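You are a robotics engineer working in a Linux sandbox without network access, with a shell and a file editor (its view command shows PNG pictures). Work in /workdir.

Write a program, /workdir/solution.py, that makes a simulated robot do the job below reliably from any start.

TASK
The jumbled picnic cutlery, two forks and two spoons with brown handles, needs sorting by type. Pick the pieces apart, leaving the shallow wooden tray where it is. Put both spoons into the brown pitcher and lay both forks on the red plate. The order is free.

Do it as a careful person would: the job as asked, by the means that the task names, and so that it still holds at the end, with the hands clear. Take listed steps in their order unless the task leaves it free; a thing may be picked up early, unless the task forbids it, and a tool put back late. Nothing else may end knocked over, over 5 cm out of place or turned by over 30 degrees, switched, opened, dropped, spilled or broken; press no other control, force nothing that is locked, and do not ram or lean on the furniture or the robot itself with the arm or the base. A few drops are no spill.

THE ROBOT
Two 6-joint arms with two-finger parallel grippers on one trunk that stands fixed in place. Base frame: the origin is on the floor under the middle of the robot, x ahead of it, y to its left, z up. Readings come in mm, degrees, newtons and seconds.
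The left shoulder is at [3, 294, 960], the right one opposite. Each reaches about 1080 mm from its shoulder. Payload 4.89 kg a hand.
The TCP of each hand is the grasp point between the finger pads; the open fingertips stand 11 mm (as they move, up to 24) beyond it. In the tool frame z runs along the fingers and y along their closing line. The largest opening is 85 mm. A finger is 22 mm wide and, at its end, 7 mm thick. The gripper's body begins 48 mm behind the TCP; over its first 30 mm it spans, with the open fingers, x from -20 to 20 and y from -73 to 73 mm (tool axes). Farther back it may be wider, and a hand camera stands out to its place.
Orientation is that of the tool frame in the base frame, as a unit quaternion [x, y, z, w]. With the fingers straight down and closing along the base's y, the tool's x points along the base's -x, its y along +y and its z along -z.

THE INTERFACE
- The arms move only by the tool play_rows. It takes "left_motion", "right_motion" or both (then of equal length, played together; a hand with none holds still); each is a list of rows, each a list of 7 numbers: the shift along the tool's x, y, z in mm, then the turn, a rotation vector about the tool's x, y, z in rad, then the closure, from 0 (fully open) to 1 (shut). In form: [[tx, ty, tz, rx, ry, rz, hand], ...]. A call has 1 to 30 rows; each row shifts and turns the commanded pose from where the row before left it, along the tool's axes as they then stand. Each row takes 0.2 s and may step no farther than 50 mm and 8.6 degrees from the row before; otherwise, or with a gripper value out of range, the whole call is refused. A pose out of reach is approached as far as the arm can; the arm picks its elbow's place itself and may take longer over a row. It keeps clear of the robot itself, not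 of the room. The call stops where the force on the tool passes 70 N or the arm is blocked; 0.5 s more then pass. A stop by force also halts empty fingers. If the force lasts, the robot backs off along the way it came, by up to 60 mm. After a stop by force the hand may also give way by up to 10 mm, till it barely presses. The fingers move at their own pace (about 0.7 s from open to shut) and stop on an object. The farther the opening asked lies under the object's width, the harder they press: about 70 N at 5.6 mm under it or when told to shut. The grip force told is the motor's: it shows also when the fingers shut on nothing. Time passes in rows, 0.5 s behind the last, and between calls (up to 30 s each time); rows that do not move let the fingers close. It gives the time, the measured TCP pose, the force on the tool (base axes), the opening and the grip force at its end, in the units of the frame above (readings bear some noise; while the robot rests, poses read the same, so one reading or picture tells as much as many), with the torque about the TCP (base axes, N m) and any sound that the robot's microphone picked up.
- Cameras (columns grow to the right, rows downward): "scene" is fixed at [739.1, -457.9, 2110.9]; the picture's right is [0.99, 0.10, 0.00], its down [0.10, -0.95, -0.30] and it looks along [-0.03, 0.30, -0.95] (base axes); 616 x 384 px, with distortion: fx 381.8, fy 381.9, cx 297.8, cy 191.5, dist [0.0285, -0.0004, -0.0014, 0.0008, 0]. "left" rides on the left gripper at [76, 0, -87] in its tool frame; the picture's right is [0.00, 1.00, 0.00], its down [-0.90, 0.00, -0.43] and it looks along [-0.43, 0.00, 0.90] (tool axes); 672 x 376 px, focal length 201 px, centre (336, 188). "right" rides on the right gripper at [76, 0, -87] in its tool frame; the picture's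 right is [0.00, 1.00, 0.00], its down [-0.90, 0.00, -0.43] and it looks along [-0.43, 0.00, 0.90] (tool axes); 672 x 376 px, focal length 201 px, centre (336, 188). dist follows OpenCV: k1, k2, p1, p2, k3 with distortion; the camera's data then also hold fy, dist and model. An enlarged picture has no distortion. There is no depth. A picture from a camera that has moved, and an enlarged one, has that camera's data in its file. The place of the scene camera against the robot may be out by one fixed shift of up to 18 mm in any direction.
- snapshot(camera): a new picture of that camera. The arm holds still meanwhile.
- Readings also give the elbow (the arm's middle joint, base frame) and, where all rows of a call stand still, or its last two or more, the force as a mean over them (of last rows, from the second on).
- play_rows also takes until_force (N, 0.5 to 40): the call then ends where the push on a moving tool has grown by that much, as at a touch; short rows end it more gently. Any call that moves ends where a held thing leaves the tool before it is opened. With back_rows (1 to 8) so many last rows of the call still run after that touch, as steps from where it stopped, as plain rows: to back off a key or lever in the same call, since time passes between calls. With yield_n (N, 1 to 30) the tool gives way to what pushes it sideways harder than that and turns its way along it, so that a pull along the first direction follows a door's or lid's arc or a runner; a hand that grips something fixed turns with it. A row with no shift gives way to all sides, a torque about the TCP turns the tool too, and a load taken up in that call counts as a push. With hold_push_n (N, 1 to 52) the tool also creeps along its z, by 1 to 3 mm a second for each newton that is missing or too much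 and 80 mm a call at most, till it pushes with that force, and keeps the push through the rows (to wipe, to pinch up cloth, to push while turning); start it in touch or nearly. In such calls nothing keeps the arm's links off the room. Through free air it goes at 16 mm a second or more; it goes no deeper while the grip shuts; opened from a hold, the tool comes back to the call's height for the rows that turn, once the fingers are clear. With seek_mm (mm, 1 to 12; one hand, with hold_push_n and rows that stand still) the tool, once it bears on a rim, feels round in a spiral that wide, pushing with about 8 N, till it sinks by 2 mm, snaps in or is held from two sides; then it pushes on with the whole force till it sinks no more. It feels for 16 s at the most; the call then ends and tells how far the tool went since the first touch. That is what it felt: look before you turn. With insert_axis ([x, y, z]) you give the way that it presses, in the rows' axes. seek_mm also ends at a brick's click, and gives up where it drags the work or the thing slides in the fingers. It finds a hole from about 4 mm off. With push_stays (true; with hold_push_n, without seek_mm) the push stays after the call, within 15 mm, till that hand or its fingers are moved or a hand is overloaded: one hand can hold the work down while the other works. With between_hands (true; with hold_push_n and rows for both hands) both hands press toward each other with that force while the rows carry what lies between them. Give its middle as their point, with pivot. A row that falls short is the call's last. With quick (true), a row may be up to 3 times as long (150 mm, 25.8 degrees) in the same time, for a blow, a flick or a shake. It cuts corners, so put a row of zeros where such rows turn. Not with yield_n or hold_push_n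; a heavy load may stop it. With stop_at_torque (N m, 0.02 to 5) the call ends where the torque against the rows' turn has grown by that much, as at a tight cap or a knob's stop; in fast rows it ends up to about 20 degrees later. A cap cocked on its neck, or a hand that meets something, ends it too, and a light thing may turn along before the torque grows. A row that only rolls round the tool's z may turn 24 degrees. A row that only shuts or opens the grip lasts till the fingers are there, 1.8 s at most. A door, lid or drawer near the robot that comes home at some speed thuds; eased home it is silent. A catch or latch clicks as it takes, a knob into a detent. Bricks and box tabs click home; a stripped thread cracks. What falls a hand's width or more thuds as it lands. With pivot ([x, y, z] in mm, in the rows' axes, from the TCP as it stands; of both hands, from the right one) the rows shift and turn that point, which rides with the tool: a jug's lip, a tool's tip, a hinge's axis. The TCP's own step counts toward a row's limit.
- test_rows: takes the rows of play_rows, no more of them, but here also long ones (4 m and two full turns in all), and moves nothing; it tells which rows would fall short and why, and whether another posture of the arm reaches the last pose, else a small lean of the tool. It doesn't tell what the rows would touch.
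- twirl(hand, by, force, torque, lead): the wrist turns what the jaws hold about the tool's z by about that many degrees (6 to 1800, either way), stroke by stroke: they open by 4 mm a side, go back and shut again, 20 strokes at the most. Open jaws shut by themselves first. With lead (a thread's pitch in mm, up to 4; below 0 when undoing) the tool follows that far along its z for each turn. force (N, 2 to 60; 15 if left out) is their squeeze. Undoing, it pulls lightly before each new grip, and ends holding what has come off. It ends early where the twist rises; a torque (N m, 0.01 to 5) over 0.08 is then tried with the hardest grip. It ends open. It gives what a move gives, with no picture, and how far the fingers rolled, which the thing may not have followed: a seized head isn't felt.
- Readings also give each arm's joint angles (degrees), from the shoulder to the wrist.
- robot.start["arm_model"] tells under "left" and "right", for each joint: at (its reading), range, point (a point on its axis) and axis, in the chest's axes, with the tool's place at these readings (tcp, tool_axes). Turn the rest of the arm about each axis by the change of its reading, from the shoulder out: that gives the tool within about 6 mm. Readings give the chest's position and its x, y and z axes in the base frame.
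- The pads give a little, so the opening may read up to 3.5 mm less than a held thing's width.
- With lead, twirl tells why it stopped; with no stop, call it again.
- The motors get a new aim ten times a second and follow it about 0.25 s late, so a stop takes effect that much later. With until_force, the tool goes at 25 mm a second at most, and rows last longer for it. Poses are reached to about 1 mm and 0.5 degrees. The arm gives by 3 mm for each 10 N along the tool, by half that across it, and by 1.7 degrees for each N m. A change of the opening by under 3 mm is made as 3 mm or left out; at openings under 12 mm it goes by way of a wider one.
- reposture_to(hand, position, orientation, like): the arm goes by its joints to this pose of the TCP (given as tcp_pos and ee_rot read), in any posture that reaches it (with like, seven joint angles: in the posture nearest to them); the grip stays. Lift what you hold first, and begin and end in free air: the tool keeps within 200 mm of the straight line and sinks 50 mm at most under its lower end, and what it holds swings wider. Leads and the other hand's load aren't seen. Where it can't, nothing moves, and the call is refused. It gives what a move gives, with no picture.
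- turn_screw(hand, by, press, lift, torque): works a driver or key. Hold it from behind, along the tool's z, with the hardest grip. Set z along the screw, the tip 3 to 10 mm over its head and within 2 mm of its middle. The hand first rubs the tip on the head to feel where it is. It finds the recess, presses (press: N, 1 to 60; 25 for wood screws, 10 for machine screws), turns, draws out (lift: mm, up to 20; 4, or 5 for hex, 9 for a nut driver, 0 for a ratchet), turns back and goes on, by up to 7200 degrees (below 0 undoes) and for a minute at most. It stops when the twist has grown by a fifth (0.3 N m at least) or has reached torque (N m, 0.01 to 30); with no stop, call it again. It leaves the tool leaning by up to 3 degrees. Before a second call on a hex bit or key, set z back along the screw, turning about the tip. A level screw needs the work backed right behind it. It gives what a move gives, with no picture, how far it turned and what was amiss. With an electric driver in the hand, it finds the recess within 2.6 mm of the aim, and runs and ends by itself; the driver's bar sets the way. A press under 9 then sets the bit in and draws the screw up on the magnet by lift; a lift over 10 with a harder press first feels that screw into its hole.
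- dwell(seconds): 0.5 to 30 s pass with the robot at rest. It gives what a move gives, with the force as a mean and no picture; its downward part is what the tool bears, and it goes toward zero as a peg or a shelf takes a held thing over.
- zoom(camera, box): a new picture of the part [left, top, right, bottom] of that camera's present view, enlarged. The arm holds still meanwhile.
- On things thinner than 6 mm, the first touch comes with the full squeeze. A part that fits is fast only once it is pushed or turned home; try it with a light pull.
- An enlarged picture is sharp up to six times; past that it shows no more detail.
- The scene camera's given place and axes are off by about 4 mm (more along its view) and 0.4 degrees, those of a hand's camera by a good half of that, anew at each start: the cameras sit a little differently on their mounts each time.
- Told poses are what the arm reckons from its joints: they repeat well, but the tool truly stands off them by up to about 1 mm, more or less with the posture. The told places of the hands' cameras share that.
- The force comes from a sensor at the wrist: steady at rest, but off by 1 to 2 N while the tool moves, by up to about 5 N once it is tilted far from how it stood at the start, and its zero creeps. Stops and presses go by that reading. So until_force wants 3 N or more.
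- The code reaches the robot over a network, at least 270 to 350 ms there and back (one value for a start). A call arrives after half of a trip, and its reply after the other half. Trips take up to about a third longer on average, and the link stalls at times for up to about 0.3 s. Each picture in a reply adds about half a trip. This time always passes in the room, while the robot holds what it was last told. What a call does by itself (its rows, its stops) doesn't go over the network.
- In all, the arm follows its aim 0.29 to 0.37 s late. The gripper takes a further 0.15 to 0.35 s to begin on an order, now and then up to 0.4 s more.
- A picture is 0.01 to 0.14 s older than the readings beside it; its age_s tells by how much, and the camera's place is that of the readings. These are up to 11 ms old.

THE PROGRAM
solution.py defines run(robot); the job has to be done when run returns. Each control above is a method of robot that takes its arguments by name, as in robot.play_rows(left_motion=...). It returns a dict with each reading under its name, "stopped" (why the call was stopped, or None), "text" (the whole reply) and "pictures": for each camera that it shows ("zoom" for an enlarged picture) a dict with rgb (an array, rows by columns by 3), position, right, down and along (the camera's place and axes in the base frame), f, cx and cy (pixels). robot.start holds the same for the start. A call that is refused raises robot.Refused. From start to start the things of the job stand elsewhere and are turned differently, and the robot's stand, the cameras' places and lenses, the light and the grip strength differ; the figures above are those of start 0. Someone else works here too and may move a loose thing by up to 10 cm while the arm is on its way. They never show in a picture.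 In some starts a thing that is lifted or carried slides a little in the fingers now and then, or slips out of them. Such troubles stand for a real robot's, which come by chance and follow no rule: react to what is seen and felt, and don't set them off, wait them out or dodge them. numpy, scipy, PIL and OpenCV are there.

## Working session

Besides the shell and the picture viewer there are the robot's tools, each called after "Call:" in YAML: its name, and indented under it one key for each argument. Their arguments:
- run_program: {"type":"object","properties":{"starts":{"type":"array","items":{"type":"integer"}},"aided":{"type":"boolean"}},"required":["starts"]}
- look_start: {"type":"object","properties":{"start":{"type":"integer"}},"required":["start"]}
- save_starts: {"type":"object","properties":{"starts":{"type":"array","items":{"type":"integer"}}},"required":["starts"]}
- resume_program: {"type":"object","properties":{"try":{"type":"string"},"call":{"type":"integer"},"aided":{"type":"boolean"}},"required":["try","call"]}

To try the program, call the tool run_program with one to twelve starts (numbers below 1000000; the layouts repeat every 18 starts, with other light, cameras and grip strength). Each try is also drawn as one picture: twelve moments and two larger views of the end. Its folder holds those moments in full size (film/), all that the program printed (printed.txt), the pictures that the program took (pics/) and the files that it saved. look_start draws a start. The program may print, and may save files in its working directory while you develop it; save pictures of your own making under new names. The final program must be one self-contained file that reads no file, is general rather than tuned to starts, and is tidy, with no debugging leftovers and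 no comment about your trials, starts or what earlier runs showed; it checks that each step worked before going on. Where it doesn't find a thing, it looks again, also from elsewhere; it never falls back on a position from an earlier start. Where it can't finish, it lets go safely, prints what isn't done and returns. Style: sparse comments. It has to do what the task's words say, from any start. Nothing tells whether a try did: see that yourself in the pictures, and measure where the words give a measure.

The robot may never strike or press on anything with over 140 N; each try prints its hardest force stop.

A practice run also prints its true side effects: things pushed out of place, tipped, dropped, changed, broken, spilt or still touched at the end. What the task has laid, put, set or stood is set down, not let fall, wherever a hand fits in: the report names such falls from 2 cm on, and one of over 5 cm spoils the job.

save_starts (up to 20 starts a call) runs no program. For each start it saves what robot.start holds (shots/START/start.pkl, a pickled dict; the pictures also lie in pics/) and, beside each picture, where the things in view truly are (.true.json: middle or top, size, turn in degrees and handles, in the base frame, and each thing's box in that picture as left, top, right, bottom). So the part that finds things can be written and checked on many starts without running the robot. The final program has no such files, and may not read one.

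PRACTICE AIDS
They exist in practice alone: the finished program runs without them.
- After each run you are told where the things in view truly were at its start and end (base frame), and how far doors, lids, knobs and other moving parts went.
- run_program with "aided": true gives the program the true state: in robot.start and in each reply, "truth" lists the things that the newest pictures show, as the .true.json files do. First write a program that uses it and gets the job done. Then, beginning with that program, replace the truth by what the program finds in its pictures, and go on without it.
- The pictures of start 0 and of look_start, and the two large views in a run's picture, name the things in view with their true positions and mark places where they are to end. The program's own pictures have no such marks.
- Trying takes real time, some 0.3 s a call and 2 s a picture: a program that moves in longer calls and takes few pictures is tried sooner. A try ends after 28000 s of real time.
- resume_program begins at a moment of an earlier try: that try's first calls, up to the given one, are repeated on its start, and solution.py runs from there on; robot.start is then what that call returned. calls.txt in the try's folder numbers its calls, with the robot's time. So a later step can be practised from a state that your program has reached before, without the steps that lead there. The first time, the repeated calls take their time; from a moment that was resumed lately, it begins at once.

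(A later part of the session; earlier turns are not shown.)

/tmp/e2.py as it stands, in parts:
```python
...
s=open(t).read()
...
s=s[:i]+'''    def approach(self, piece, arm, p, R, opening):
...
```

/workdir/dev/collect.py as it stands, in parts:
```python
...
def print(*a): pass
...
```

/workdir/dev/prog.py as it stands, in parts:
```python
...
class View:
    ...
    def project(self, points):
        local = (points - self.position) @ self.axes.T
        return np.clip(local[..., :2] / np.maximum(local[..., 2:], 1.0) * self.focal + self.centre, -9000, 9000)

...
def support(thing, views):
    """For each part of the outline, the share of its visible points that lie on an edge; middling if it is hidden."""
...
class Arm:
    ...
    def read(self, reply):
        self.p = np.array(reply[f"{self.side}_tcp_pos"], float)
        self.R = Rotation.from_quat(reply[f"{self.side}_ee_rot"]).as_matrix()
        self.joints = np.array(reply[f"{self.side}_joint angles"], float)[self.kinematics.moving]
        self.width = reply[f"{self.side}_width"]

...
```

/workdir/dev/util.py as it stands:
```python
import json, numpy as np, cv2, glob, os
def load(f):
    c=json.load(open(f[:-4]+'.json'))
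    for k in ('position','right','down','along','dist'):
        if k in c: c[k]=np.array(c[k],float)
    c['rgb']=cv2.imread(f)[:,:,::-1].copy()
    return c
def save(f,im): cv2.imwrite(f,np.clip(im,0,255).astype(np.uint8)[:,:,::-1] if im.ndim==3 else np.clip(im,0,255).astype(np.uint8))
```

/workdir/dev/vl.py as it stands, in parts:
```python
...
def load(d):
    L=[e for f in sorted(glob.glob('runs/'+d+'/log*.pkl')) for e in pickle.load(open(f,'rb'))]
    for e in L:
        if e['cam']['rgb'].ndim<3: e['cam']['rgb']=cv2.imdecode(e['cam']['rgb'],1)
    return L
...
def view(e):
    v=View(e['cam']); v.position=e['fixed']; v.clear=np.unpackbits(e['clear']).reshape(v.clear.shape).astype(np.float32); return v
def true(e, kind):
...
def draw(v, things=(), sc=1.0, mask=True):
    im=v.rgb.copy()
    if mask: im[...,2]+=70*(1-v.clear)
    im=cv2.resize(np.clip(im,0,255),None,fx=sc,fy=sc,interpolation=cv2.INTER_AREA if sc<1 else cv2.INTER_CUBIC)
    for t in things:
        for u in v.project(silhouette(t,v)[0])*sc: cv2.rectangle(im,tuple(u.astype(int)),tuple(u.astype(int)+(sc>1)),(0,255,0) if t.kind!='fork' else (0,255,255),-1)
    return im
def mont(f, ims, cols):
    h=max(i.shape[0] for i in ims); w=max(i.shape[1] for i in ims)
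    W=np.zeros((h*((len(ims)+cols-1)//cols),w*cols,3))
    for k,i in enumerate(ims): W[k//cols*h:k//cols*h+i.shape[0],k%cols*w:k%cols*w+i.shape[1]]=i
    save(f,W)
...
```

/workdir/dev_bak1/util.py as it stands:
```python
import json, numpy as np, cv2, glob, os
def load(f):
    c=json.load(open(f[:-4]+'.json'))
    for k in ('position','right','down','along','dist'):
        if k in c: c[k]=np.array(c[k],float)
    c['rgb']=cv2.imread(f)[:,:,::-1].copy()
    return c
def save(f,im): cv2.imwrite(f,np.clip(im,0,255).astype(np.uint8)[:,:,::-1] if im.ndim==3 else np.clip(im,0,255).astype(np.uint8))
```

Call:
run_program:
  starts: [0,1,2,3,4,5,6,7]
  aided: true

```text
start 0: the program ran to its end; ended at 1239 s after 513 calls; force stops 2, the hardest at 135 N; side effects: none; picture: runs/013_start0/film.png
truly, at the start (base frame, mm): spoon middle [824.0, -67.0, 918.0], turned 21.0 degrees; brown pitcher middle [1015.0, 90.0, 985.0], turned -43.0 degrees; spoon middle [820.0, -136.0, 918.0], turned 22.0 degrees; fork middle [824.0, -66.0, 908.0], turned -3.0 degrees; enamel plate middle [878.0, -399.0, 903.0], turned -166.0 degrees; fork middle [820.0, -136.0, 908.0], turned -3.0 degrees
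truly, at the end (base frame, mm): spoon middle [998.0, 114.0, 970.0], turned -156.0 degrees; brown pitcher middle [1017.0, 91.0, 985.0], turned -44.0 degrees; spoon middle [871.0, 80.0, 897.0], turned 146.0 degrees; fork middle [870.0, -419.0, 913.0], turned -24.0 degrees; enamel plate middle [878.0, -399.0, 903.0], turned -166.0 degrees; fork middle [887.0, -378.0, 914.0], turned -23.0 degrees; front left burner knob middle [630.0, -559.0, 905.0], turned to 0.0 degrees (shut 0.0, open 160.0)
truly, parts that move: pan cabinet drawer slides from 0 (shut) to 395 (open) mm: 0 at the start, 0 to 0 on the way, 0 at the end; front left burner knob turns from 0 (shut) to 160 (open) degrees: 0 at the start, 0 to 0 on the way, 0 at the end; back left burner knob turns from 0 (shut) to 160 (open) degrees: 0 at the start, 0 to 0 on the way, 0 at the end; linen cabinet top drawer slides from 0 (shut) to 395 (open) mm: 61 at the start, 61 to 61 on the way, 61 at the end
Setback: the spoon left the fingers.
Setback: the spoon is not where it was.
Setback: the spoon is not where it was.
Setback: the spoon is not where it was.
Setback: the left arm did not get where it was sent.
Setback: the spoon is not where it was.
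Setback: the spoon is not where it was.
Setback: the spoon is not where it was.
Setback: the spoon is not where it was.
Setback: the spoon is not where it was.
Setback: the spoon is not where it was.
Setback: the left arm did not get where it was sent.
Setback: the spoon is not where it was.
Setback: the spoon is not where it was.
Not done: 1 of the two spoons not seen in the pitcher.

start 1: the program ran to its end; ended at 1717 s after 692 calls; force stops 0; side effects: fork was dropped, not set down; fork was let fall 6 cm into its place; picture: runs/013_start1/film.png
truly, at the start (base frame, mm): spoon middle [825.0, 108.0, 925.0], turned 23.0 degrees; brown pitcher middle [1011.0, 272.0, 992.0], turned -41.0 degrees; spoon middle [824.0, 39.0, 925.0], turned 24.0 degrees; fork middle [825.0, 109.0, 915.0], turned -1.0 degrees; enamel plate middle [879.0, -201.0, 910.0], turned -179.0 degrees; fork middle [823.0, 39.0, 915.0], turned -1.0 degrees
truly, at the end (base frame, mm): spoon middle [995.0, 313.0, 977.0], turned -159.0 degrees; brown pitcher middle [1013.0, 291.0, 992.0], turned -43.0 degrees; spoon middle [993.0, 173.0, 905.0], turned 143.0 degrees; fork middle [887.0, -169.0, 921.0], turned -14.0 degrees; enamel plate middle [879.0, -201.0, 910.0], turned -179.0 degrees; fork middle [873.0, -222.0, 921.0], turned -15.0 degrees; back left burner knob middle [646.0, -470.0, 912.0], turned to 0.0 degrees (shut 0.0, open 160.0); front left burner knob middle [648.0, -390.0, 912.0], turned to 0.0 degrees (shut 0.0, open 160.0)
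truly, parts that move: back left burner knob turns from 0 (shut) to 160 (open) degrees: 0 at the start, 0 to 0 on the way, 0 at the end; front left burner knob turns from 0 (shut) to 160 (open) degrees: 0 at the start, 0 to 0 on the way, 0 at the end; pan cabinet drawer slides from 0 (shut) to 395 (open) mm: 0 at the start, 0 to 0 on the way, 0 at the end; linen cabinet top drawer slides from 0 (shut) to 395 (open) mm: 47.7 at the start, 47.7 to 47.7 on the way, 47.7 at the end; lower basket lid turns from 0 (shut) to 100 (open) degrees: -0 at the start, -0 to -0 on the way, -0 at the end; corner cabinet top drawer slides from 0 (shut) to 395 (open) mm: 0 at the start, 0 to 0 on the way, 0 at the end
Setback: the spoon left the fingers.
Setback: the fork left the fingers.
Setback: the spoon is not where it was.
Setback: the left arm did not get where it was sent.
Setback: the left arm did not get where it was sent.
Setback: the left arm did not get where it was sent.
Setback: the left arm did not get where it was sent.
Setback: the spoon is not where it was.
Setback: the spoon is not where it was.
Setback: the spoon is not where it was.
Setback: the spoon is not where it was.
Setback: the spoon is not where it was.
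Setback: the spoon is not where it was.
Setback: the spoon is not where it was.
Setback: the spoon is not where it was.
Setback: the spoon is not where it was.
Setback: the spoon is not where it was.
Setback: the spoon is not where it was.
Setback: the spoon is not where it was.
Setback: the fingers did not come down on the spoon.
Setback: the spoon is not where it was.
Setback: the fork is not where it was.
Setback: the spoon is not where it was.
Setback: the spoon is not where it was.
Setback: the spoon is not where it was.
Setback: the fingers did not come down on the spoon.
Setback: the spoon is not where it was.
Setback: the spoon is not where it was.
Setback: the spoon is not where it was.
Setback: the spoon is not where it was.
Setback: the spoon is not where it was.
Setback: the spoon is not where it was.
Setback: the left arm did not get where it was sent.
Not done: 1 of the two spoons not seen in the pitcher.

start 2: the program ran to its end; ended at 1325 s after 534 calls; force stops 0; side effects: none; picture: runs/013_start2/film.png
truly, at the start (base frame, mm): spoon middle [746.0, 14.0, 915.0], turned 27.0 degrees; brown pitcher middle [922.0, 188.0, 982.0], turned -38.0 degrees; spoon middle [749.0, -55.0, 915.0], turned 27.0 degrees; fork middle [746.0, 15.0, 904.0], turned 2.0 degrees; enamel plate middle [894.0, -268.0, 900.0], turned -176.0 degrees; fork middle [748.0, -55.0, 904.0], turned 2.0 degrees
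truly, at the end (base frame, mm): spoon middle [902.0, 206.0, 967.0], turned -179.0 degrees; brown pitcher middle [922.0, 188.0, 982.0], turned -38.0 degrees; spoon middle [801.0, 277.0, 894.0], turned -128.0 degrees; fork middle [890.0, -285.0, 910.0], turned -15.0 degrees; enamel plate middle [893.0, -269.0, 900.0], turned -176.0 degrees; fork middle [899.0, -244.0, 911.0], turned -14.0 degrees; front left burner knob middle [599.0, -494.0, 902.0], turned to 0.0 degrees (shut 0.0, open 160.0); back left burner knob middle [602.0, -574.0, 902.0], turned to 0.0 degrees (shut 0.0, open 160.0)
truly, parts that move: pan cabinet drawer slides from 0 (shut) to 395 (open) mm: 0 at the start, 0 to 0 on the way, 0 at the end; front left burner knob turns from 0 (shut) to 160 (open) degrees: 0 at the start, 0 to 0 on the way, 0 at the end; back left burner knob turns from 0 (shut) to 160 (open) degrees: 0 at the start, 0 to 0 on the way, 0 at the end; linen cabinet top drawer slides from 0 (shut) to 395 (open) mm: 0 at the start, 0 to 0 on the way, 0 at the end; lower basket lid turns from 0 (shut) to 100 (open) degrees: -0 at the start, -0 to -0 on the way, -0 at the end; upper basket lid turns from 0 (shut) to 100 (open) degrees: -0 at the start, -0 to -0 on the way, -0 at the end
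Setback: the spoon left the fingers.
Setback: the left arm did not get where it was sent.
Setback: the left arm did not get where it was sent.
Setback: the left arm did not get where it was sent.
Setback: the left arm did not get where it was sent.
Setback: the spoon is not where it was.
Setback: the left arm did not get where it was sent.
Setback: the left arm did not get where it was sent.
Setback: the left arm did not get where it was sent.
Setback: the left arm did not get where it was sent.
Setback: the left arm did not get where it was sent.
Setback: the left arm did not get where it was sent.
Setback: the spoon is not where it was.
Setback: the left arm did not get where it was sent.
Setback: the left arm did not get where it was sent.
Not done: 1 of the two spoons not seen in the pitcher.

start 3: the program ran to its end; ended at 339 s after 164 calls; force stops 0; side effects: none; picture: runs/013_start3/film.png
truly, at the start (base frame, mm): spoon middle [750.0, 64.0, 918.0], turned 28.0 degrees; brown pitcher middle [923.0, 241.0, 985.0], turned -37.0 degrees; spoon middle [754.0, -5.0, 918.0], turned 28.0 degrees; fork middle [750.0, 65.0, 907.0], turned 3.0 degrees; enamel plate middle [850.0, -267.0, 903.0], turned 90.0 degrees; fork middle [754.0, -5.0, 907.0], turned 3.0 degrees
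truly, at the end (base frame, mm): spoon middle [940.0, 236.0, 990.0], turned 178.0 degrees; brown pitcher middle [923.0, 241.0, 985.0], turned -37.0 degrees; spoon middle [903.0, 260.0, 970.0], turned -132.0 degrees; fork middle [844.0, -287.0, 913.0], turned -14.0 degrees; enamel plate middle [849.0, -267.0, 903.0], turned 91.0 degrees; fork middle [855.0, -244.0, 913.0], turned -14.0 degrees; front left burner knob middle [611.0, -447.0, 905.0], turned to 0.0 degrees (shut 0.0, open 160.0); back left burner knob middle [615.0, -526.0, 905.0], turned to 0.0 degrees (shut 0.0, open 160.0)
truly, parts that move: front left burner knob turns from 0 (shut) to 160 (open) degrees: 0 at the start, 0 to 0 on the way, 0 at the end; back left burner knob turns from 0 (shut) to 160 (open) degrees: 0 at the start, 0 to 0 on the way, 0 at the end; pan cabinet drawer slides from 0 (shut) to 395 (open) mm: 0 at the start, 0 to 0 on the way, 0 at the end; linen cabinet top drawer slides from 0 (shut) to 395 (open) mm: 0 at the start, 0 to 0 on the way, 0 at the end
Setback: the spoon left the fingers.
Setback: the fork left the fingers.
Setback: the spoon is not where it was.
Both spoons are in the pitcher and both forks lie on the plate.

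start 4: the program ran to its end; ended at 331 s after 157 calls; force stops 0; side effects: fork was dropped, not set down; fork was let fall 7 cm into its place; picture: runs/013_start4/film.png
truly, at the start (base frame, mm): spoon middle [764.0, 35.0, 910.0], turned 23.0 degrees; brown pitcher middle [950.0, 199.0, 977.0], turned -41.0 degrees; spoon middle [763.0, -34.0, 910.0], turned 24.0 degrees; fork middle [764.0, 37.0, 899.0], turned -1.0 degrees; enamel plate middle [766.0, -298.0, 895.0], turned 11.0 degrees; fork middle [762.0, -33.0, 899.0], turned -1.0 degrees
truly, at the end (base frame, mm): spoon middle [936.0, 223.0, 965.0], turned 142.0 degrees; brown pitcher middle [950.0, 199.0, 977.0], turned -41.0 degrees; spoon middle [921.0, 210.0, 967.0], turned 140.0 degrees; fork middle [760.0, -319.0, 905.0], turned -15.0 degrees; enamel plate middle [766.0, -298.0, 895.0], turned 11.0 degrees; fork middle [755.0, -275.0, 901.0], turned -26.0 degrees; front left burner knob middle [586.0, -463.0, 897.0], turned to 0.0 degrees (shut 0.0, open 160.0); back left burner knob middle [585.0, -543.0, 897.0], turned to 0.0 degrees (shut 0.0, open 160.0)
truly, parts that move: front left burner knob turns from 0 (shut) to 160 (open) degrees: 0 at the start, 0 to 0 on the way, 0 at the end; back left burner knob turns from 0 (shut) to 160 (open) degrees: 0 at the start, 0 to 0 on the way, 0 at the end; pan cabinet drawer slides from 0 (shut) to 395 (open) mm: 0 at the start, 0 to 0 on the way, 0 at the end; linen cabinet top drawer slides from 0 (shut) to 395 (open) mm: 0 at the start, 0 to 0 on the way, 0 at the end
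Setback: the pitcher has been moved.
Setback: the spoon did not reach the pitcher's floor.
Setback: the pitcher has been moved.
Setback: the fork left the fingers.
Both spoons are in the pitcher and both forks lie on the plate.

start 5: the program ran to its end; ended at 386 s after 176 calls; force stops 0; side effects: none; picture: runs/013_start5/film.png
truly, at the start (base frame, mm): spoon middle [788.0, -13.0, 911.0], turned 24.0 degrees; brown pitcher middle [972.0, 152.0, 978.0], turned -41.0 degrees; spoon middle [787.0, -82.0, 911.0], turned 24.0 degrees; fork middle [787.0, -12.0, 900.0], turned -1.0 degrees; enamel plate middle [840.0, -352.0, 897.0], turned 97.0 degrees; fork middle [786.0, -82.0, 900.0], turned -1.0 degrees
truly, at the end (base frame, mm): spoon middle [955.0, 186.0, 970.0], turned -176.0 degrees; brown pitcher middle [972.0, 152.0, 978.0], turned -41.0 degrees; spoon middle [952.0, 169.0, 964.0], turned 177.0 degrees; fork middle [833.0, -372.0, 907.0], turned -20.0 degrees; enamel plate middle [839.0, -352.0, 897.0], turned 97.0 degrees; fork middle [848.0, -331.0, 907.0], turned -20.0 degrees; front left burner knob middle [614.0, -512.0, 898.0], turned to 0.0 degrees (shut 0.0, open 160.0); back left burner knob middle [613.0, -592.0, 898.0], turned to 0.0 degrees (shut 0.0, open 160.0)
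truly, parts that move: pan cabinet drawer slides from 0 (shut) to 395 (open) mm: 32.4 at the start, 32.4 to 32.4 on the way, 32.4 at the end; front left burner knob turns from 0 (shut) to 160 (open) degrees: 0 at the start, 0 to 0 on the way, 0 at the end; back left burner knob turns from 0 (shut) to 160 (open) degrees: 0 at the start, 0 to 0 on the way, 0 at the end; linen cabinet top drawer slides from 0 (shut) to 395 (open) mm: 0 at the start, 0 to 0 on the way, 0 at the end
Both spoons are in the pitcher and both forks lie on the plate.

start 6: the program ran to its end; ended at 567 s after 257 calls; force stops 0; side effects: none; picture: runs/013_start6/film.png
truly, at the start (base frame, mm): spoon middle [758.0, -38.0, 920.0], turned 23.0 degrees; brown pitcher middle [943.0, 125.0, 987.0], turned -41.0 degrees; spoon middle [758.0, -108.0, 920.0], turned 24.0 degrees; fork middle [758.0, -38.0, 909.0], turned -1.0 degrees; enamel plate middle [729.0, -361.0, 905.0], turned 155.0 degrees; fork middle [757.0, -108.0, 909.0], turned -1.0 degrees
truly, at the end (base frame, mm): spoon middle [923.0, 148.0, 972.0], turned -148.0 degrees; brown pitcher middle [943.0, 125.0, 987.0], turned -41.0 degrees; spoon middle [956.0, 118.0, 991.0], turned 171.0 degrees; fork middle [723.0, -381.0, 915.0], turned -20.0 degrees; enamel plate middle [729.0, -361.0, 905.0], turned 155.0 degrees; fork middle [737.0, -340.0, 915.0], turned -19.0 degrees; front left burner knob middle [584.0, -538.0, 907.0], turned to 0.0 degrees (shut 0.0, open 160.0); back left burner knob middle [583.0, -618.0, 907.0], turned to 0.0 degrees (shut 0.0, open 160.0)
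truly, parts that move: pan cabinet drawer slides from 0 (shut) to 395 (open) mm: 0 at the start, 0 to 0 on the way, 0 at the end; front left burner knob turns from 0 (shut) to 160 (open) degrees: 0 at the start, 0 to 0 on the way, 0 at the end; back left burner knob turns from 0 (shut) to 160 (open) degrees: 0 at the start, 0 to 0 on the way, 0 at the end; linen cabinet top drawer slides from 0 (shut) to 395 (open) mm: 0 at the start, 0 to 0 on the way, 0 at the end
Setback: the spoon left the fingers.
Setback: the spoon left the fingers.
Setback: the spoon is not where it was.
Both spoons are in the pitcher and both forks lie on the plate.

start 7: the program ran to its end; ended at 325 s after 148 calls; force stops 0; side effects: none; picture: runs/013_start7/film.png
truly, at the start (base frame, mm): spoon middle [824.0, 50.0, 917.0], turned 27.0 degrees; brown pitcher middle [998.0, 226.0, 984.0], turned -37.0 degrees; spoon middle [827.0, -19.0, 917.0], turned 28.0 degrees; fork middle [823.0, 51.0, 906.0], turned 3.0 degrees; enamel plate middle [798.0, -265.0, 902.0], turned 83.0 degrees; fork middle [827.0, -19.0, 906.0], turned 3.0 degrees
truly, at the end (base frame, mm): spoon middle [979.0, 236.0, 971.0], turned -166.0 degrees; brown pitcher middle [998.0, 226.0, 984.0], turned -37.0 degrees; spoon middle [969.0, 251.0, 974.0], turned -144.0 degrees; fork middle [803.0, -243.0, 912.0], turned -13.0 degrees; enamel plate middle [798.0, -265.0, 902.0], turned 83.0 degrees; fork middle [792.0, -287.0, 912.0], turned -13.0 degrees
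truly, parts that move: pan cabinet drawer slides from 0 (shut) to 395 (open) mm: 45.8 at the start, 45.8 to 45.8 on the way, 45.8 at the end; front left burner knob turns from 0 (shut) to 160 (open) degrees: 0 at the start, 0 to 0 on the way, 0 at the end; linen cabinet top drawer slides from 0 (shut) to 395 (open) mm: 75.3 at the start, 75.3 to 75.3 on the way, 75.3 at the end; back left burner knob turns from 0 (shut) to 160 (open) degrees: 0 at the start, 0 to 0 on the way, 0 at the end
Both spoons are in the pitcher and both forks lie on the plate.
```

```bash
cd /workdir && grep -v '# pic' runs/013_start0/out.txt | awk '/^> search/{p=1} p' | grep -v "find_pieces \[\]" | cut -c1-250 | head -70
```

```text
> search t=338
  > survey t=338
    = find_vessel pitcher pitcher[ 996.1  110.8 1075.3] h-0.0 p0.0 r0 s0.92
    = find_vessel plate plate[ 880.2 -401.5  907.9] h-0.0 p-0.0 r0 s0.96 err[ 2. -2.  5.]
    = find_vessel tray tray[ 823.8 -102.6  917.1] h-3.3 p-0.0 r0 s0.76
  = find_pieces [fork[ 872.2 -421.3  911.6] h-24.5 p0.7 r-8 s0.81 err[ 2. -2. -1.]]
  = find_pieces [spoon[633.    1.1 903.7] h85.7 p1.8 r2 s0.64 err[-238.  -79.    7.]]
  = find_pieces [spoon[872.6  80.2 894.7] h147.7 p3.6 r6 s0.61 err[ 2.  0. -2.]]
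  = find_pieces [fork[ 889.5 -380.3  911.9] h-23.6 p0.9 r-3 s0.83 err[ 3. -2. -2.]; fork[ 872.1 -421.3  911.5] h-24.5 p0.8 r-7 s0.82 err[ 2. -2. -2.]]
  = find_pieces [fork[ 888.9 -379.9  912.1] h-23.5 p0.8 r-3 s0.80 err[ 2. -2. -2.]]
  = find_pieces [spoon[871.5  79.  897.1] h146.3 p5.4 r5 s0.65 err[ 0. -1.  0.]]
= choose_grasp Grasp(left lean39 side0 p[627. -73. 922.] open30 room18.5)
> pick spoon[633.    1.1 903.7] h85.7 p1.8 r2 s0.64 err[-238.  -79.    7.] Grasp(left lean39 side0 p[627. -73. 922.] open30 room18.5) t=351
  > park right t=351
  !! pick Trouble('the spoon is not where it was')
> back_off t=393
> inspect tray t=395
  = find_vessel tray tray[ 822.7 -102.8  917.1] h-3.2 p-0.0 r-0 s0.88
= choose_grasp None
> drag spoon[872.6  80.2 894.7] h147.7 p3.6 r6 s0.61 err[ 2.  0. -2.] t=403
  !! measure Trouble('the spoon is not where it was')
  !! drag Trouble('the spoon is not where it was')
> back_off t=424
> inspect tray t=428
  = find_vessel tray tray[ 822.8 -102.8  917.1] h-3.2 p-0.0 r-0 s0.88
> look_into_pitcher t=444
  = find_vessel pitcher pitcher[ 996.   109.8 1075.1] h0.0 p-0.0 r-0 s0.98
  = find_leaning [spoon[998.3 113.2 967.9] h-154.8 p47.3 r2 s0.95 err[ 3. -2. -2.]]
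> inspect plate t=450
  > park left t=450
  = find_vessel plate plate[ 878.2 -398.3  908.1] h0.0 p-0.0 r-0 s0.96 err[0. 1. 5.]
  = find_pieces [fork[ 868.4 -418.6  914.5] h-24.7 p0.0 r-5 s0.94 err[-2.  0.  1.]; fork[ 885.9 -378.7  913.9] h-23.3 p-0.2 r3 s0.90 err[-1. -1. -0.]]
> search t=474
  > survey t=474
    = find_vessel pitcher pitcher[1000.   112.5 1072.2] h-0.0 p0.0 r0 s0.94
    = find_vessel plate plate[ 879.3 -399.8  908. ] h0.0 p0.0 r0 s0.95 err[ 1. -1.  5.]
    = find_vessel tray tray[ 824.4 -101.   915.6] h-3.0 p-0.0 r0 s0.77
  = find_pieces [fork[ 872.  -420.1  912. ] h-24.3 p0.5 r-6 s0.75 err[ 2. -1. -1.]]
  = find_pieces [spoon[871.3  78.9 894.7] h146.5 p4.5 r5 s0.66 err[ 0. -1. -2.]]
  = find_pieces [spoon[871.2  78.7 895.1] h146.4 p4.7 r5 s0.67 err[ 0. -1. -2.]]
  = find_pieces [fork[ 871.9 -420.1  911.7] h-24.5 p0.9 r-6 s0.85 err[ 2. -1. -1.]; fork[ 888.1 -379.3  914.1] h-22.7 p3.2 r4 s0.81 err[ 1. -1.  0.]]
  = find_pieces [fork[ 889.  -379.7  914. ] h-22.6 p2.9 r1 s0.81 err[ 2. -2. -0.]]
  = find_pieces [spoon[874.5  82.3 892.2] h150.0 p2.6 r5 s0.64 err[ 3.  2. -5.]]
  = find_pieces [spoon[874.8  82.1 892.1] h149.3 p3.0 r4 s0.64 err[ 4.  2. -5.]]
= choose_grasp Grasp(left lean-24 side0 p[886.  68. 918.] open23 room0.9)
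> pick spoon[871.3  78.9 894.7] h146.5 p4.5 r5 s0.66 err[ 0. -1. -2.] Grasp(left lean-24 side0 p[886.  68. 918.] open23 room0.9) t=487
  > park right t=487
  STOPPED stopped in row 11 (left hand): the force on the tool passed its limit at 70 N (the readings are from after the stop); the commanded pose is now the measured one
  !! follow left to [886.  68. 948.] at [886.  67. 987.] q [ 12.  48.  54. 124.  82. -19.] the left arm did not get where it was sent | stopped in row 11 (left hand): the force on the tool passed its limit at 70 N (the readings are from after the sto
  !! pick Trouble('the left arm did not get where it was sent')
> back_off t=534
> inspect tray t=537
  = find_vessel tray tray[ 814.  -101.8  915.6] h-3.2 p-0.0 r0 s0.76
= choose_grasp None
> drag spoon[871.3  78.9 894.7] h146.5 p4.5 r5 s0.66 err[ 0. -1. -2.] t=546
  !! measure Trouble('the spoon is not where it was')
  !! drag Trouble('the spoon is not where it was')
> back_off t=568
> inspect tray t=571
  = find_vessel tray tray[ 813.4 -101.9  915.6] h-3.3 p-0.0 r0 s0.78
> look_into_pitcher t=587
  = find_vessel pitcher pitcher[ 999.1  110.6 1073.6] h-0.0 p-0.0 r-0 s0.97
  = find_leaning [spoon[1002.2  112.4  966.4] h-156.4 p47.3 r2 s0.94 err[ 4. -2. -4.]]
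> inspect plate t=593
  > park left t=593
  = find_vessel plate plate[ 879.2 -398.3  906.6] h0.0 p-0.0 r-0 s0.96 err[1. 1. 4.]
  = find_pieces [fork[ 886.1 -378.5  914.1] h-23.6 p-0.0 r3 s0.92 err[-1. -0.  0.]; fork[ 868.9 -418.9  913.1] h-24.6 p-0.6 r-5 s0.93 err[-1.  0.  0.]]
> search t=617
  > survey t=617
    = find_vessel pitcher pitcher[ 999.6  112.1 1075.8] h-0.0 p0.0 r-0 s0.95
```

```bash
cd /workdir && for s in 1 2; do grep -v '# pic' runs/013_start$s/out.txt | awk '/^> search/{p=1} p' | grep -v -E "find_pieces \[\]|find_vessel|inspect|back_off t" | cut -c1-250 | head -32; echo; done
```

```text
> search t=382
  > survey t=382
  = find_pieces [fork[ 875.7 -220.2  925.7] h-9.8 p-1.1 r2 s0.89 err[1. 3. 1.]]
  = find_pieces [spoon[ 635.4 -128.8  893.7] h-96.5 p-2.0 r2 s0.57 err[-358. -302.  -11.]]
  = find_pieces [spoon[648.5 551.7 902.1] h-94.0 p2.3 r2 s0.64 err[-344.  243.  -75.]]
  = find_pieces [fork[ 876.  -220.5  925.4] h-9.8 p-1.1 r3 s0.89 err[1. 3. 0.]; fork[ 892.6 -205.9  919.8] h-13.4 p0.0 r4 s0.85 err[-1.  4.  4.]; spoon[ 893.9 -216.8  904.7] h-17.0 p-0.1 r1 s0.65 err[ -99. -390.   -0.]]
  = find_pieces [spoon[993.1 175.6 906.5] h145.0 p-0.5 r1 s0.81 err[0. 3. 1.]]
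  = find_pieces [spoon[991.1 173.4 910.1] h142.9 p1.2 r4 s0.77 err[-2.  0.  5.]]
= choose_grasp None
= choose_grasp Grasp(left lean45 side0 p[654. 636. 925.] open30 room346.6)
> pick spoon[648.5 551.7 902.1] h-94.0 p2.3 r2 s0.64 err[-344.  243.  -75.] Grasp(left lean45 side0 p[654. 636. 925.] open30 room346.6) t=400
  > park right t=400
  !! pick Trouble('the spoon is not where it was')
  = find_pieces [spoon[993.  175.1 906.6] h143.9 p1.2 r5 s0.81 err[0. 2. 2.]]
= choose_grasp None
= choose_grasp Grasp(left lean45 side0 p[642. -52. 911.] open26 room4.4)
> pick spoon[ 635.4 -128.8  893.7] h-96.5 p-2.0 r2 s0.57 err[-358. -302.  -11.] Grasp(left lean45 side0 p[642. -52. 911.] open26 room4.4) t=464
  !! pick Trouble('the spoon is not where it was')
  = find_pieces [spoon[982.4 164.6 913.5] h129.1 p9.5 r4 s0.57 err[-11.  -8.   9.]]
= choose_grasp None
= choose_grasp None
> drag spoon[993.  175.1 906.6] h143.9 p1.2 r5 s0.81 err[0. 2. 2.] t=494
  !! measure Trouble('the spoon is not where it was')
  !! drag Trouble('the spoon is not where it was')
  = find_pieces [spoon[979.5 162.4 917.9] h128.3 p10.4 r4 s0.59 err[-14. -11.  13.]]
= choose_grasp None
> drag spoon[979.5 162.4 917.9] h128.3 p10.4 r4 s0.59 err[-14. -11.  13.] t=536
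  !! drag Trouble('the spoon is not where it was')
  = find_pieces [spoon[978.6 162.  919.5] h127.7 p11.3 r4 s0.59 err[-14. -11.  15.]]
= choose_grasp None
> drag spoon[978.6 162.  919.5] h127.7 p11.3 r4 s0.59 err[-14. -11.  15.] t=570
  !! drag Trouble('the spoon is not where it was')

> search t=329
  > survey t=329
  = find_pieces [spoon[805.6 278.4 888.1] h-128.0 p-1.6 r-7 s0.63 err[ 5.  1. -6.]]
  = find_pieces [fork[ 894.4 -287.4  905.3] h-14.9 p0.8 r-7 s0.81 err[ 4. -2. -5.]; fork[ 905.2 -248.6  904.1] h-12.7 p0.1 r-0 s0.75 err[ 6. -5. -7.]]
  = find_pieces [fork[ 902.  -245.6  906.4] h-14.0 p1.0 r-4 s0.79 err[ 3. -2. -5.]]
  = find_pieces [spoon[801.9 277.  891.6] h-126.8 p2.6 r0 s0.60 err[ 1.  0. -2.]]
  = find_pieces [fork[ 895.3 -288.2  904.6] h-14.7 p1.0 r-5 s0.88 err[ 5. -3. -5.]; fork[ 904.2 -246.8  905.5] h-14.4 p1.4 r-2 s0.84 err[ 5. -3. -6.]]
  = find_pieces [fork[ 902.4 -245.7  906.1] h-14.0 p0.9 r-3 s0.80 err[ 3. -2. -5.]; fork[ 882.9 -266.4  921.9] h-16.2 p3.8 r-3 s0.58 err[-7. 19. 12.]]
= choose_grasp Grasp(left lean25 side0 p[847. 332. 908.] open30 room6.6)
> pick spoon[805.6 278.4 888.1] h-128.0 p-1.6 r-7 s0.63 err[ 5.  1. -6.] Grasp(left lean25 side0 p[847. 332. 908.] open30 room6.6) t=342
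  > park right t=342
  !! follow left to [847. 332. 938.] at [ 811.  359. 1118.] q [-11.  59.   2.  42.  74.  38.] the left arm did not get where it was sent | None
  !! pick Trouble('the left arm did not get where it was sent')
= choose_grasp Grasp(left lean25 side0 p[847. 332. 908.] open30 room6.6)
> pick spoon[805.6 278.4 888.1] h-128.0 p-1.6 r-7 s0.63 err[ 5.  1. -6.] Grasp(left lean25 side0 p[847. 332. 908.] open30 room6.6) t=407
  !! follow left to [847. 332. 938.] at [ 810.  360. 1117.] q [-11.  58.   4.  43.  74.  38.] the left arm did not get where it was sent | None
  !! pick Trouble('the left arm did not get where it was sent')
> look_into_pitcher t=449
  = find_leaning [spoon[902.6 204.6 963.8] h178.5 p46.0 r-0 s1.00 err[ 1. -1. -3.]]
  > park left t=456
  = find_pieces [fork[ 897.6 -242.2  911.5] h-14.1 p0.9 r4 s0.95 err[-1.  2.  0.]; fork[ 889.  -282.7  910.2] h-15.0 p0.6 r-4 s0.95 err[-1.  2.  0.]]
> search t=479
  > survey t=479
  = find_pieces [spoon[534.1 129.1 875.3] h-87.3 p-1.6 r6 s0.57 err[-267. -148.  -19.]]
  = find_pieces [fork[532.  261.2 877.8] h-84.9 p2.1 r-2 s0.60 err[-367.  505.  -33.]]
  = find_pieces [fork[ 892.  -283.9  906. ] h-15.2 p-0.0 r-4 s0.70 err[ 2.  1. -4.]; fork[ 898.8 -242.3  908.5] h-13.5 p0.2 r-2 s0.68 err[-0.  2. -2.]]
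  = find_pieces [fork[ 898.6 -242.3  908.6] h-13.5 p0.3 r-2 s0.67 err[-0.  2. -2.]]
  = find_pieces [fork[ 897.  -285.6  906.1] h-15.3 p1.6 r-6 s0.73 err[ 7. -1. -4.]; fork[ 899.7 -243.5  908.9] h-13.3 p2.7 r3 s0.70 err[ 1.  0. -2.]]
  = find_pieces [fork[ 899.4 -243.5  909.3] h-13.2 p2.9 r2 s0.70 err[ 0.  0. -2.]]
= choose_grasp Grasp(left lean25 side0 p[847. 332. 908.] open30 room4.9)
> pick spoon[805.6 278.4 888.1] h-128.0 p-1.6 r-7 s0.63 err[ 5.  1. -6.] Grasp(left lean25 side0 p[847. 332. 908.] open30 room4.9) t=492
  > park right t=492
```

```bash
cd /workdir && cat > dev/t37.py <<'EOF'
exec(open('dev/vl.py').read())
ims=[]
for d in ('013_start0','013_start1','013_start2'):
    L=load(d); k=[i for i,e in enumerate(L) if e['tag']=='survey'][2]; e=L[k]; v=view(e)
    S=[s for s in true(e,'spoon') if s.p[2]<930]; u=v.project(S[0].p).astype(int)
    ims.append(draw(v,[],2,mask=False)[max(0,2*u[1]-170):2*u[1]+170,max(0,2*u[0]-220):2*u[0]+220])
    ks=[i for i,e in enumerate(L) if e['tag'] in ('drag',) and i>k][:2] or [i for i,e in enumerate(L) if e['tag']=='pick' and i>k][:2]
    for i in ks:
        v=view(L[i]); S=[s for s in true(L[i],'spoon') if s.p[2]<930]
        print(d,i,[(t['tilt'],t['yaw']) for t in L[i]['truth'] if 'spoon' in t['name']],[support(s,[v]) for s in S]); ims.append(draw(v,S,0.66))
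mont('tmp.png',ims,3)
EOF
python3 dev/t37.py
```

```text
013_start0 75 [(48, -154.0), (178, 146.0)] [array([0.65, 0.66, 0.39, 0.  ])]
013_start0 76 [(48, -154.0), (178, 146.0)] [array([0.42, 0.42, 0.29, 0.42])]
013_start1 80 [(47, -158.0), (1, 143.0)] [array([0.9 , 0.99, 0.42, 0.88])]
013_start1 81 [(47, -158.0), (1, 143.0)] [array([0.91, 0.42, 0.42, 0.98])]
013_start2 69 [(47, -179.0), (1, -128.0)] [array([0.98, 0.95, 0.9 , 0.87])]
013_start2 72 [(47, -179.0), (1, -128.0)] [array([0.98, 0.92, 0.9 , 0.93])]
```

View /workdir/tmp.png

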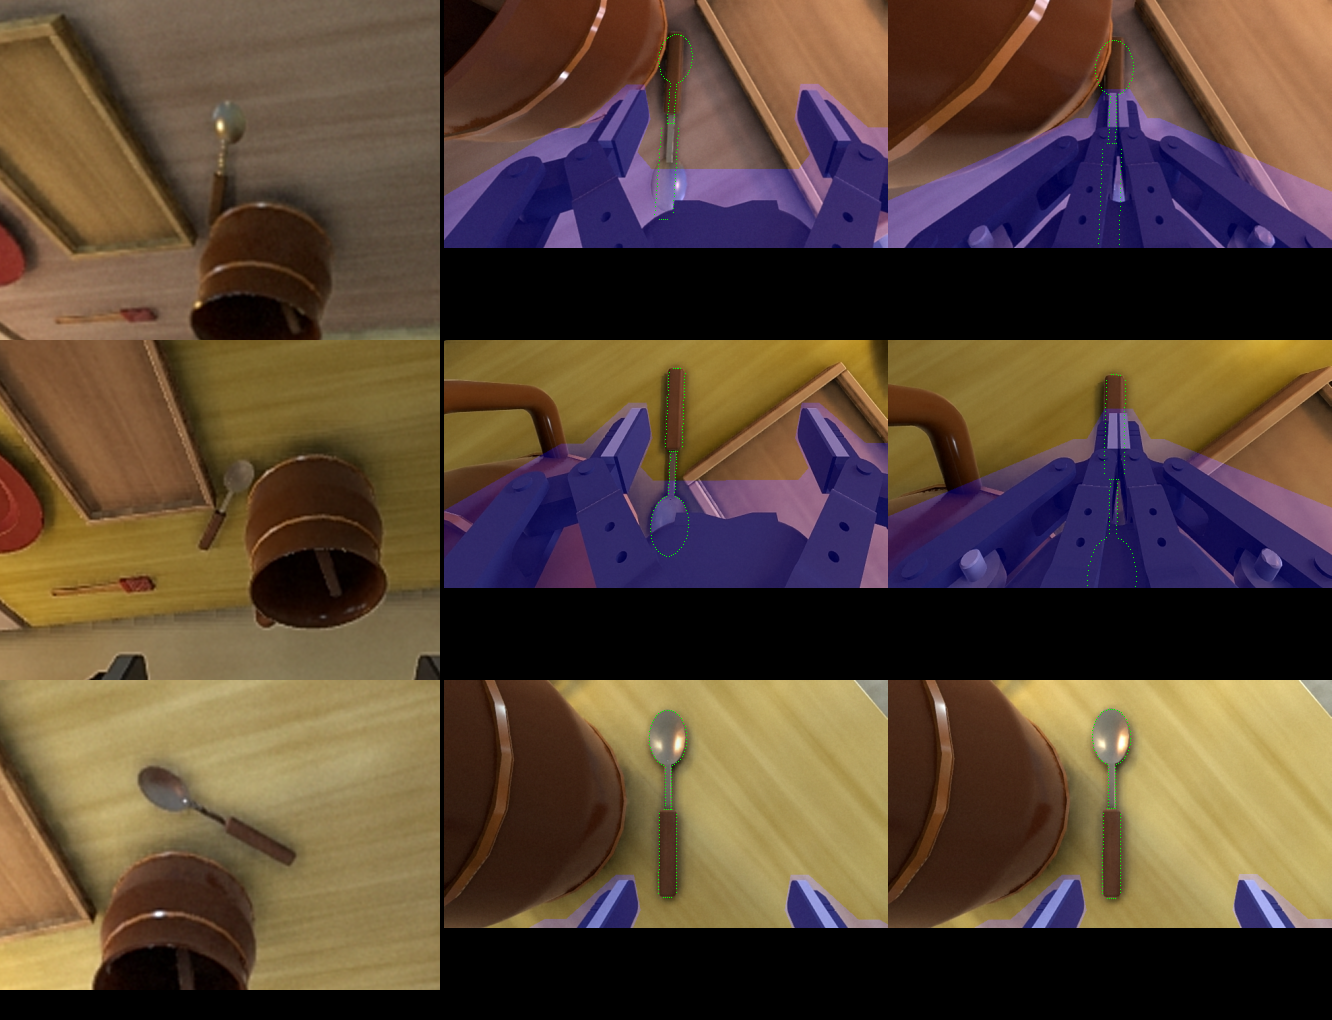

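```bash
cd /workdir && for s in 5 6 3; do grep -v '# pic' runs/013_start$s/out.txt | awk '/^FAULT \(/{p=1} p' | grep -v -E "find_pieces \[\]|find_vessel (pl|pi)|inspect|back_off t|park|let_go|_pitcher|leaning" | sed -E 's/ p-?[0-9.]+ r-?[0-9]+//g; s/Grasp.*t=/t=/' | cut -c1-210 | head -$((s==6?58:22)); echo; done
```

```text
FAULT ('fork', 'lay', (0, -75), 0)
= check_load right [16.6 -0.3 30.1] droop 65.7 s0.84 w18.0
~ follow {'until_force': 3} True off [ 0.   0.7 28.3] F [0.1, 0.2, 0.9]
  = find_vessel tray tray[786.6 -51.2 911.8] h-0.3 s0.91
  = find_pieces [fork[786.6 -15.3 896.4] h-0.9 s0.91 err[ 1.  1. -4.]; fork[ 787.3 -124.4  900. ] h0.4 s0.90 err[ 0. -1. -0.]]
= choose_grasp Grasp(right lean25 side0 p[759. -15. 923.] open30 room27.3)
> pick fork[786.6 -15.3 902.1] h-0.9 s0.91 err[1. 1. 2.] t=244
  = measure fork[786.  -15.9 900.7] h-0.6 s0.89 err[-0.  0.  1.] last [91. 99. 94. 98.] counter 884.4
  ~ follow {'until_force': 4} True off [ 0.1 -0.3  3.9] F [0.5, -0.2, 1.9]
= check_load right [16.1  0.1 30.5] droop 66.8 s0.84 w18.0
> lay_on_plate right t=264
  = check_load right [16.9  0.3 30.5] droop 64.3 s0.86 w18.0
  ~ follow {'until_force': 3} True off [ 0.4  0.1 15.7] F [0.7, 0.6, 1.3]
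  = find_pieces [fork[ 833.4 -372.5  905.4] h-20.3 s0.94 err[ 0. -0. -2.]]
  = find_vessel tray tray[786.6 -51.4 911.4] h-0.3 s0.89
  = find_pieces [fork[ 786.4 -124.1  901.6] h0.2 s0.88 err[-1. -1.  2.]]
= choose_grasp None
> drag fork[ 786.4 -124.1  901.6] h0.2 s0.88 err[-1. -1.  2.] t=296
  = measure fork[ 787.1 -124.   899.7] h-0.5 s0.95 err[ 0. -1. -0.] last [ 79. 100.  99.  99.] counter 883.6
  ~ follow {'until_force': 3} True off [ 0.2 -0.1  6.4] F [0.5, 0.2, 2.0]
  = way_out [ 0. 28.  0.]
  ~ follow {'hold_push_n': 4} False off [ 0.9 -0.2 -0.4] F [0.5, -0.9, 3.8]

FAULT ('spoon', 'beside', (5, -25), 0)
= check_load left [38.6 -0.4 76.8] droop 43.0 s0.92 w18.5
~ follow {'until_force': 3} True off [-0.7 -0.1 10.1] F [-0.7, 0.8, 0.5]
  = find_vessel tray tray[757.7 -73.1 919.6] h-0.8 s0.81
  = find_pieces [fork[ 757.  -108.4  907.3] h-2.1 s0.87 err[-0. -0. -2.]; spoon[ 754.6 -134.6  910.6] h-2.6 s0.78 err[-0.  0. -1.]; fork[757.  -38.2 909.9] h-0.5 s0.73 err[-1. -0.  1.]; spoon[758.2 -36.4 922. ]
= choose_grasp Grasp(left lean45 side0 p[688. -66. 946.] open30 room5.3)
> pick spoon[758.2 -36.4 922. ] h22.7 s0.85 err[0. 2. 2.] t=76
  = measure spoon[758.7 -37.8 919.1] h23.7 s0.84 err[ 1.  0. -1.] last [94. 97. 90. 83.] counter 893.7
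  ~ follow {'until_force': 4} False off [ 0.1 -0.3 -0.1] F [-1.2, 1.5, 0.5]
  STOPPED stopped in row 5 (left hand): the held thing left the tool; the commanded pose is now the measured one
  !! follow left to [ 681.  -72. 1013.] at [ 681.  -72. 1013.] q [  40.   38.   75.  137.  129. -125.] the spoon left the fingers | stopped in row 5 (left hand): the held thing left the tool; the commanded pose
  !! pick Trouble('the spoon left the fingers')
  = find_vessel tray tray[757.4 -73.3 920.7] h-0.8 s0.81
  = find_pieces [fork[ 756.7 -109.7  907.7] h3.2 s0.87 err[-0. -1. -1.]; spoon[749.1 -54.8 914.2] h26.2 s0.76 err[0. 0. 1.]; fork[759.  -35.7 900.1] h-5.5 s0.78 err[ 1.  1. -9.]; spoon[ 754.9 -135.3  910.8] h-1
= choose_grasp None
= choose_grasp None
> drag spoon[749.1 -54.8 914.2] h26.2 s0.76 err[0. 0. 1.] t=102
  = measure spoon[749.5 -54.4 912.5] h25.4 s0.82 err[ 0.  1. -1.] last [69. 98. 95. 79.] counter 894.4
  ~ follow {'until_force': 3} True off [ 0.1 -0.1  6.7] F [-1.2, 1.6, 0.8]
  = way_out [-13.   5.   0.]
  ~ follow {'hold_push_n': 4} False off [ 2.   0.1 -0.2] F [0.6, 1.0, 6.0]
  = find_vessel tray tray[757.2 -73.2 921.4] h-0.7 s0.82
  = find_pieces [fork[ 756.5 -109.2  908.1] h2.9 s0.84 err[-1. -0. -1.]; spoon[738.4 -49.6 910.2] h25.4 s0.78 err[ 0.  0. -3.]; spoon[ 755.  -135.2  910.7] h-1.5 s0.80 err[ 0. -0. -1.]; fork[751.  -32.7 903.9] 
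= choose_grasp None
= choose_grasp Grasp(left lean45 side0 p[676. -79. 929.] open26 room3.3)
> pick spoon[738.4 -49.6 912.9] h25.4 s0.78 err[ 0.  0. -0.] t=132
  = measure spoon[738.1 -48.8 911.6] h24.0 s0.91 err[ 0.  1. -1.] last [90. 97. 89. 93.] counter 893.8
  ~ follow {'until_force': 4} True off [-0.1  0.3  4. ] F [-1.7, 1.9, 1.3]
  STOPPED stopped in row 5 (left hand): the held thing left the tool; the commanded pose is now the measured one
  !! follow left to [667. -78. 999.] at [667. -78. 999.] q [  41.   38.   76.  138.  130. -124.] the spoon left the fingers | stopped in row 5 (left hand): the held thing left the tool; the commanded pose is no
  !! pick Trouble('the spoon left the fingers')
  = find_vessel tray tray[757.4 -73.5 920.8] h-0.8 s0.81
  = find_pieces [fork[ 757.3 -109.9  905.3] h3.0 s0.87 err[ 0. -1. -4.]; spoon[736.  -53.1 912.7] h20.1 s0.74 err[-0. -1. -0.]; spoon[ 755.  -135.7  910. ] h-1.6 s0.76 err[ 0. -1. -2.]; fork[750.6 -31.4 906.2] 
= choose_grasp None
= choose_grasp Grasp(left lean45 side0 p[664. -80. 931.] open30 room3.8)
> pick spoon[736.  -53.1 912.7] h20.1 s0.74 err[-0. -1. -0.] t=160
  = measure spoon[735.8 -51.3 911.5] h18.1 s0.89 err[-0.  1. -2.] last [85. 98. 87. 92.] counter 893.7
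  ~ follow {'until_force': 4} True off [-0.1  0.1  4.1] F [-1.9, 1.5, 1.5]
= check_load left [42.1 -0.1 67.2] droop 46.5 s0.94 w18.1
  = check_load left [40.5  0.  66. ] droop 43.7 s0.97 w18.1
    ~ follow {'until_force': 3} True off [-0.6 -0.6 15.8] F [-1.3, 0.4, 1.8]
  = find_vessel tray tray[757.4 -73.2 920.7] h-0.8 s0.81
  = find_pieces [fork[750.7 -31.1 907.9] h-8.2 s0.82 err[-0.  1. -1.]; fork[ 756.3 -109.4  907.9] h2.9 s0.83 err[-1. -0. -1.]; spoon[ 754.5 -135.3  911.2] h-1.4 s0.71 err[-0. -0. -1.]]
= choose_grasp None
= choose_grasp None
= choose_grasp Grasp(right lean25 side0 p[723. -27. 931.] open30 room17.0)
> pick fork[750.7 -31.1 907.9] h-8.2 s0.82 err[-0.  1. -1.] t=235
  = measure fork[751.3 -32.2 910.3] h-6.9 s0.94 err[ 0. -0.  1.] last [93. 99. 98. 91.] counter 894.3
  ~ follow {'until_force': 4} True off [0.1 0.3 4.2] F [-0.6, -0.4, 0.3]
= check_load right [16.  -0.4 30.5] droop 64.3 s0.85 w18.1
> lay_on_plate right t=276
  = check_load right [16.1  0.2 30.3] droop 64.1 s0.87 w18.1
  ~ follow {'until_force': 3} True off [ 0.   0.  18.3] F [0.0, -0.7, 1.1]
  = find_pieces [fork[ 724.5 -381.8  916.1] h-20.1 s0.97 err[ 2. -1.  1.]]
  = find_vessel tray tray[760.7 -73.6 921.3] h-1.0 s0.90
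  = find_pieces [spoon[ 756.7 -135.6  912.4] h-2.1 s0.92 err[ 2. -1.  0.]; fork[ 757.5 -109.7  912.3] h2.7 s0.88 err[ 0. -1.  3.]]
= choose_grasp None
= choose_grasp None

FAULT ('spoon', 'entry')
= check_load left [38.1 -0.1 71.5] droop 40.7 s0.93 w18.1
  = check_load left [38.1 -0.3 71.4] droop 40.8 s1.00 w18.1
  DROP at [ 891.  239. 1275.]
  = find_vessel tray tray[751.6  27.8 918.2] h3.2 s0.90
  = find_pieces [fork[751.6  -5.1 909.2] h1.6 s0.85 err[-2. -0.  2.]; spoon[751.3  62.8 914.4] h28.0 s0.79 err[ 1. -1. -4.]; fork[749.3  63.1 906.6] h3.3 s0.88 err[-1. -2. -0.]]
= choose_grasp Grasp(left lean45 side0 p[676.  23. 937.] open30 room3.5)
> pick spoon[751.3  62.8 914.4] h28.0 s0.79 err[ 1. -1. -4.] t=76
  = measure spoon[750.7  62.5 918.4] h27.9 s0.90 err[ 1. -1.  0.] last [97. 99. 95. 85.] counter 892.0
  ~ follow {'until_force': 4} False off [ 0.4 -1.  -0.4] F [-0.9, 0.0, 0.8]
= check_load left [38.9 -0.8 71.5] droop 40.7 s0.99 w18.5
  = check_load left [39.  -0.7 71.4] droop 40.8 s0.99 w18.1
    ~ follow {'until_force': 3} True off [-0.7  0.2 11.6] F [-0.3, 0.6, 1.4]
  = find_vessel tray tray[751.5  27.8 919. ] h3.2 s0.89
  = find_pieces [fork[752.9  -5.3 906.7] h1.8 s0.86 err[-1. -0. -0.]; fork[749.3  63.8 905.2] h2.7 s0.85 err[-1. -1. -2.]]
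= choose_grasp Grasp(right lean25 side0 p[725.  -6. 929.] open30 room31.1)
> pick fork[752.9  -5.3 907.4] h1.8 s0.86 err[-1. -0.  0.] t=150
  = measure fork[753.6  -4.6 909.5] h2.5 s0.86 err[-0.  0.  2.] last [93. 99. 87. 94.] counter 892.4
  ~ follow {'until_force': 4} True off [-0.3 -0.2  3.5] F [-2.3, 1.3, 1.9]
FAULT ('fork', 'drop', 0.45)
= check_load right [15.8 -0.7 32.6] droop 66.1 s0.81 w18.1
> lay_on_plate right t=190
```

```bash
cd /workdir && grep -n -B3 -A3 "passed its limit" runs/013_start0/out.txt | cut -c1-200; grep -n -i -B3 -A1 "stop" runs/013_start0/calls.txt | grep -B3 -A1 "70 N" | cut -c1-400 | head -30; sed -n 1,6p runs/013_start0/calls.txt | cut -c1-300;  grep "find_vessel tray" runs/013_start0/out.txt | awk '{printf "%s %s | ", $4, $5}'
```

```text
260-> pick spoon[871.3  78.9 894.7] h146.5 p4.5 r5 s0.66 err[ 0. -1. -2.] Grasp(left lean-24 side0 p[886.  68. 918.] open23 room0.9) t=487
261-  > park right t=487
262-  # pic 108 call 235
263:  STOPPED stopped in row 11 (left hand): the force on the tool passed its limit at 70 N (the readings are from after the stop); the commanded pose is now the measured one
264:  !! follow left to [886.  68. 948.] at [886.  67. 987.] q [ 12.  48.  54. 124.  82. -19.] the left arm did not get where it was sent | stopped in row 11 (left hand): the force on the tool passed 
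265-  !! pick Trouble('the left arm did not get where it was sent')
266-> back_off t=534
267-> inspect tray t=537
--
506-> pick spoon[871.8  79.1 894.6] h146.5 p4.7 r5 s0.68 err[ 1. -1. -2.] Grasp(left lean-24 side0 p[886.  68. 918.] open23 room2.1) t=982
507-  > park right t=982
508-  # pic 219 call 430
509:  STOPPED stopped in row 10 (left hand): the force on the tool passed its limit at 135 N (the readings are from after the stop); the commanded pose is now the measured one
510:  !! follow left to [886.  68. 948.] at [887.  68. 991.] q [ 12.  48.  53. 123.  82. -20.] the left arm did not get where it was sent | stopped in row 10 (left hand): the force on the tool passed 
511-  !! pick Trouble('the left arm did not get where it was sent')
512-> back_off t=1028
513-> inspect tray t=1032
1 2.8 s play_rows
2 5.4 s play_rows
3 5.7 s snapshot
4 6.3 s snapshot
5 11.3 s play_rows
6 17.9 s play_rows
tray[ 823.9 | tray[ 812.3 | tray[ 822.3 | tray[ 821.9 | tray[ 820.8 | tray[ 820.9 | tray[ 821.6 | tray[ 823.8 | tray[ 822.7 | tray[ 822.8 | tray[ 824.4 | tray[ 814. | tray[ 813.4 | tray[ 823.6 | tray[ 821.6 | tray[ 822.8 | tray[ 823.8 | tray[ 822.9 | tray[ 822.8 | tray[ 811.6 | tray[ 823.8 | tray[ 813.4 | tray[ 812.2 | tray[ 823.6 | tray[ 822.7 | 
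```

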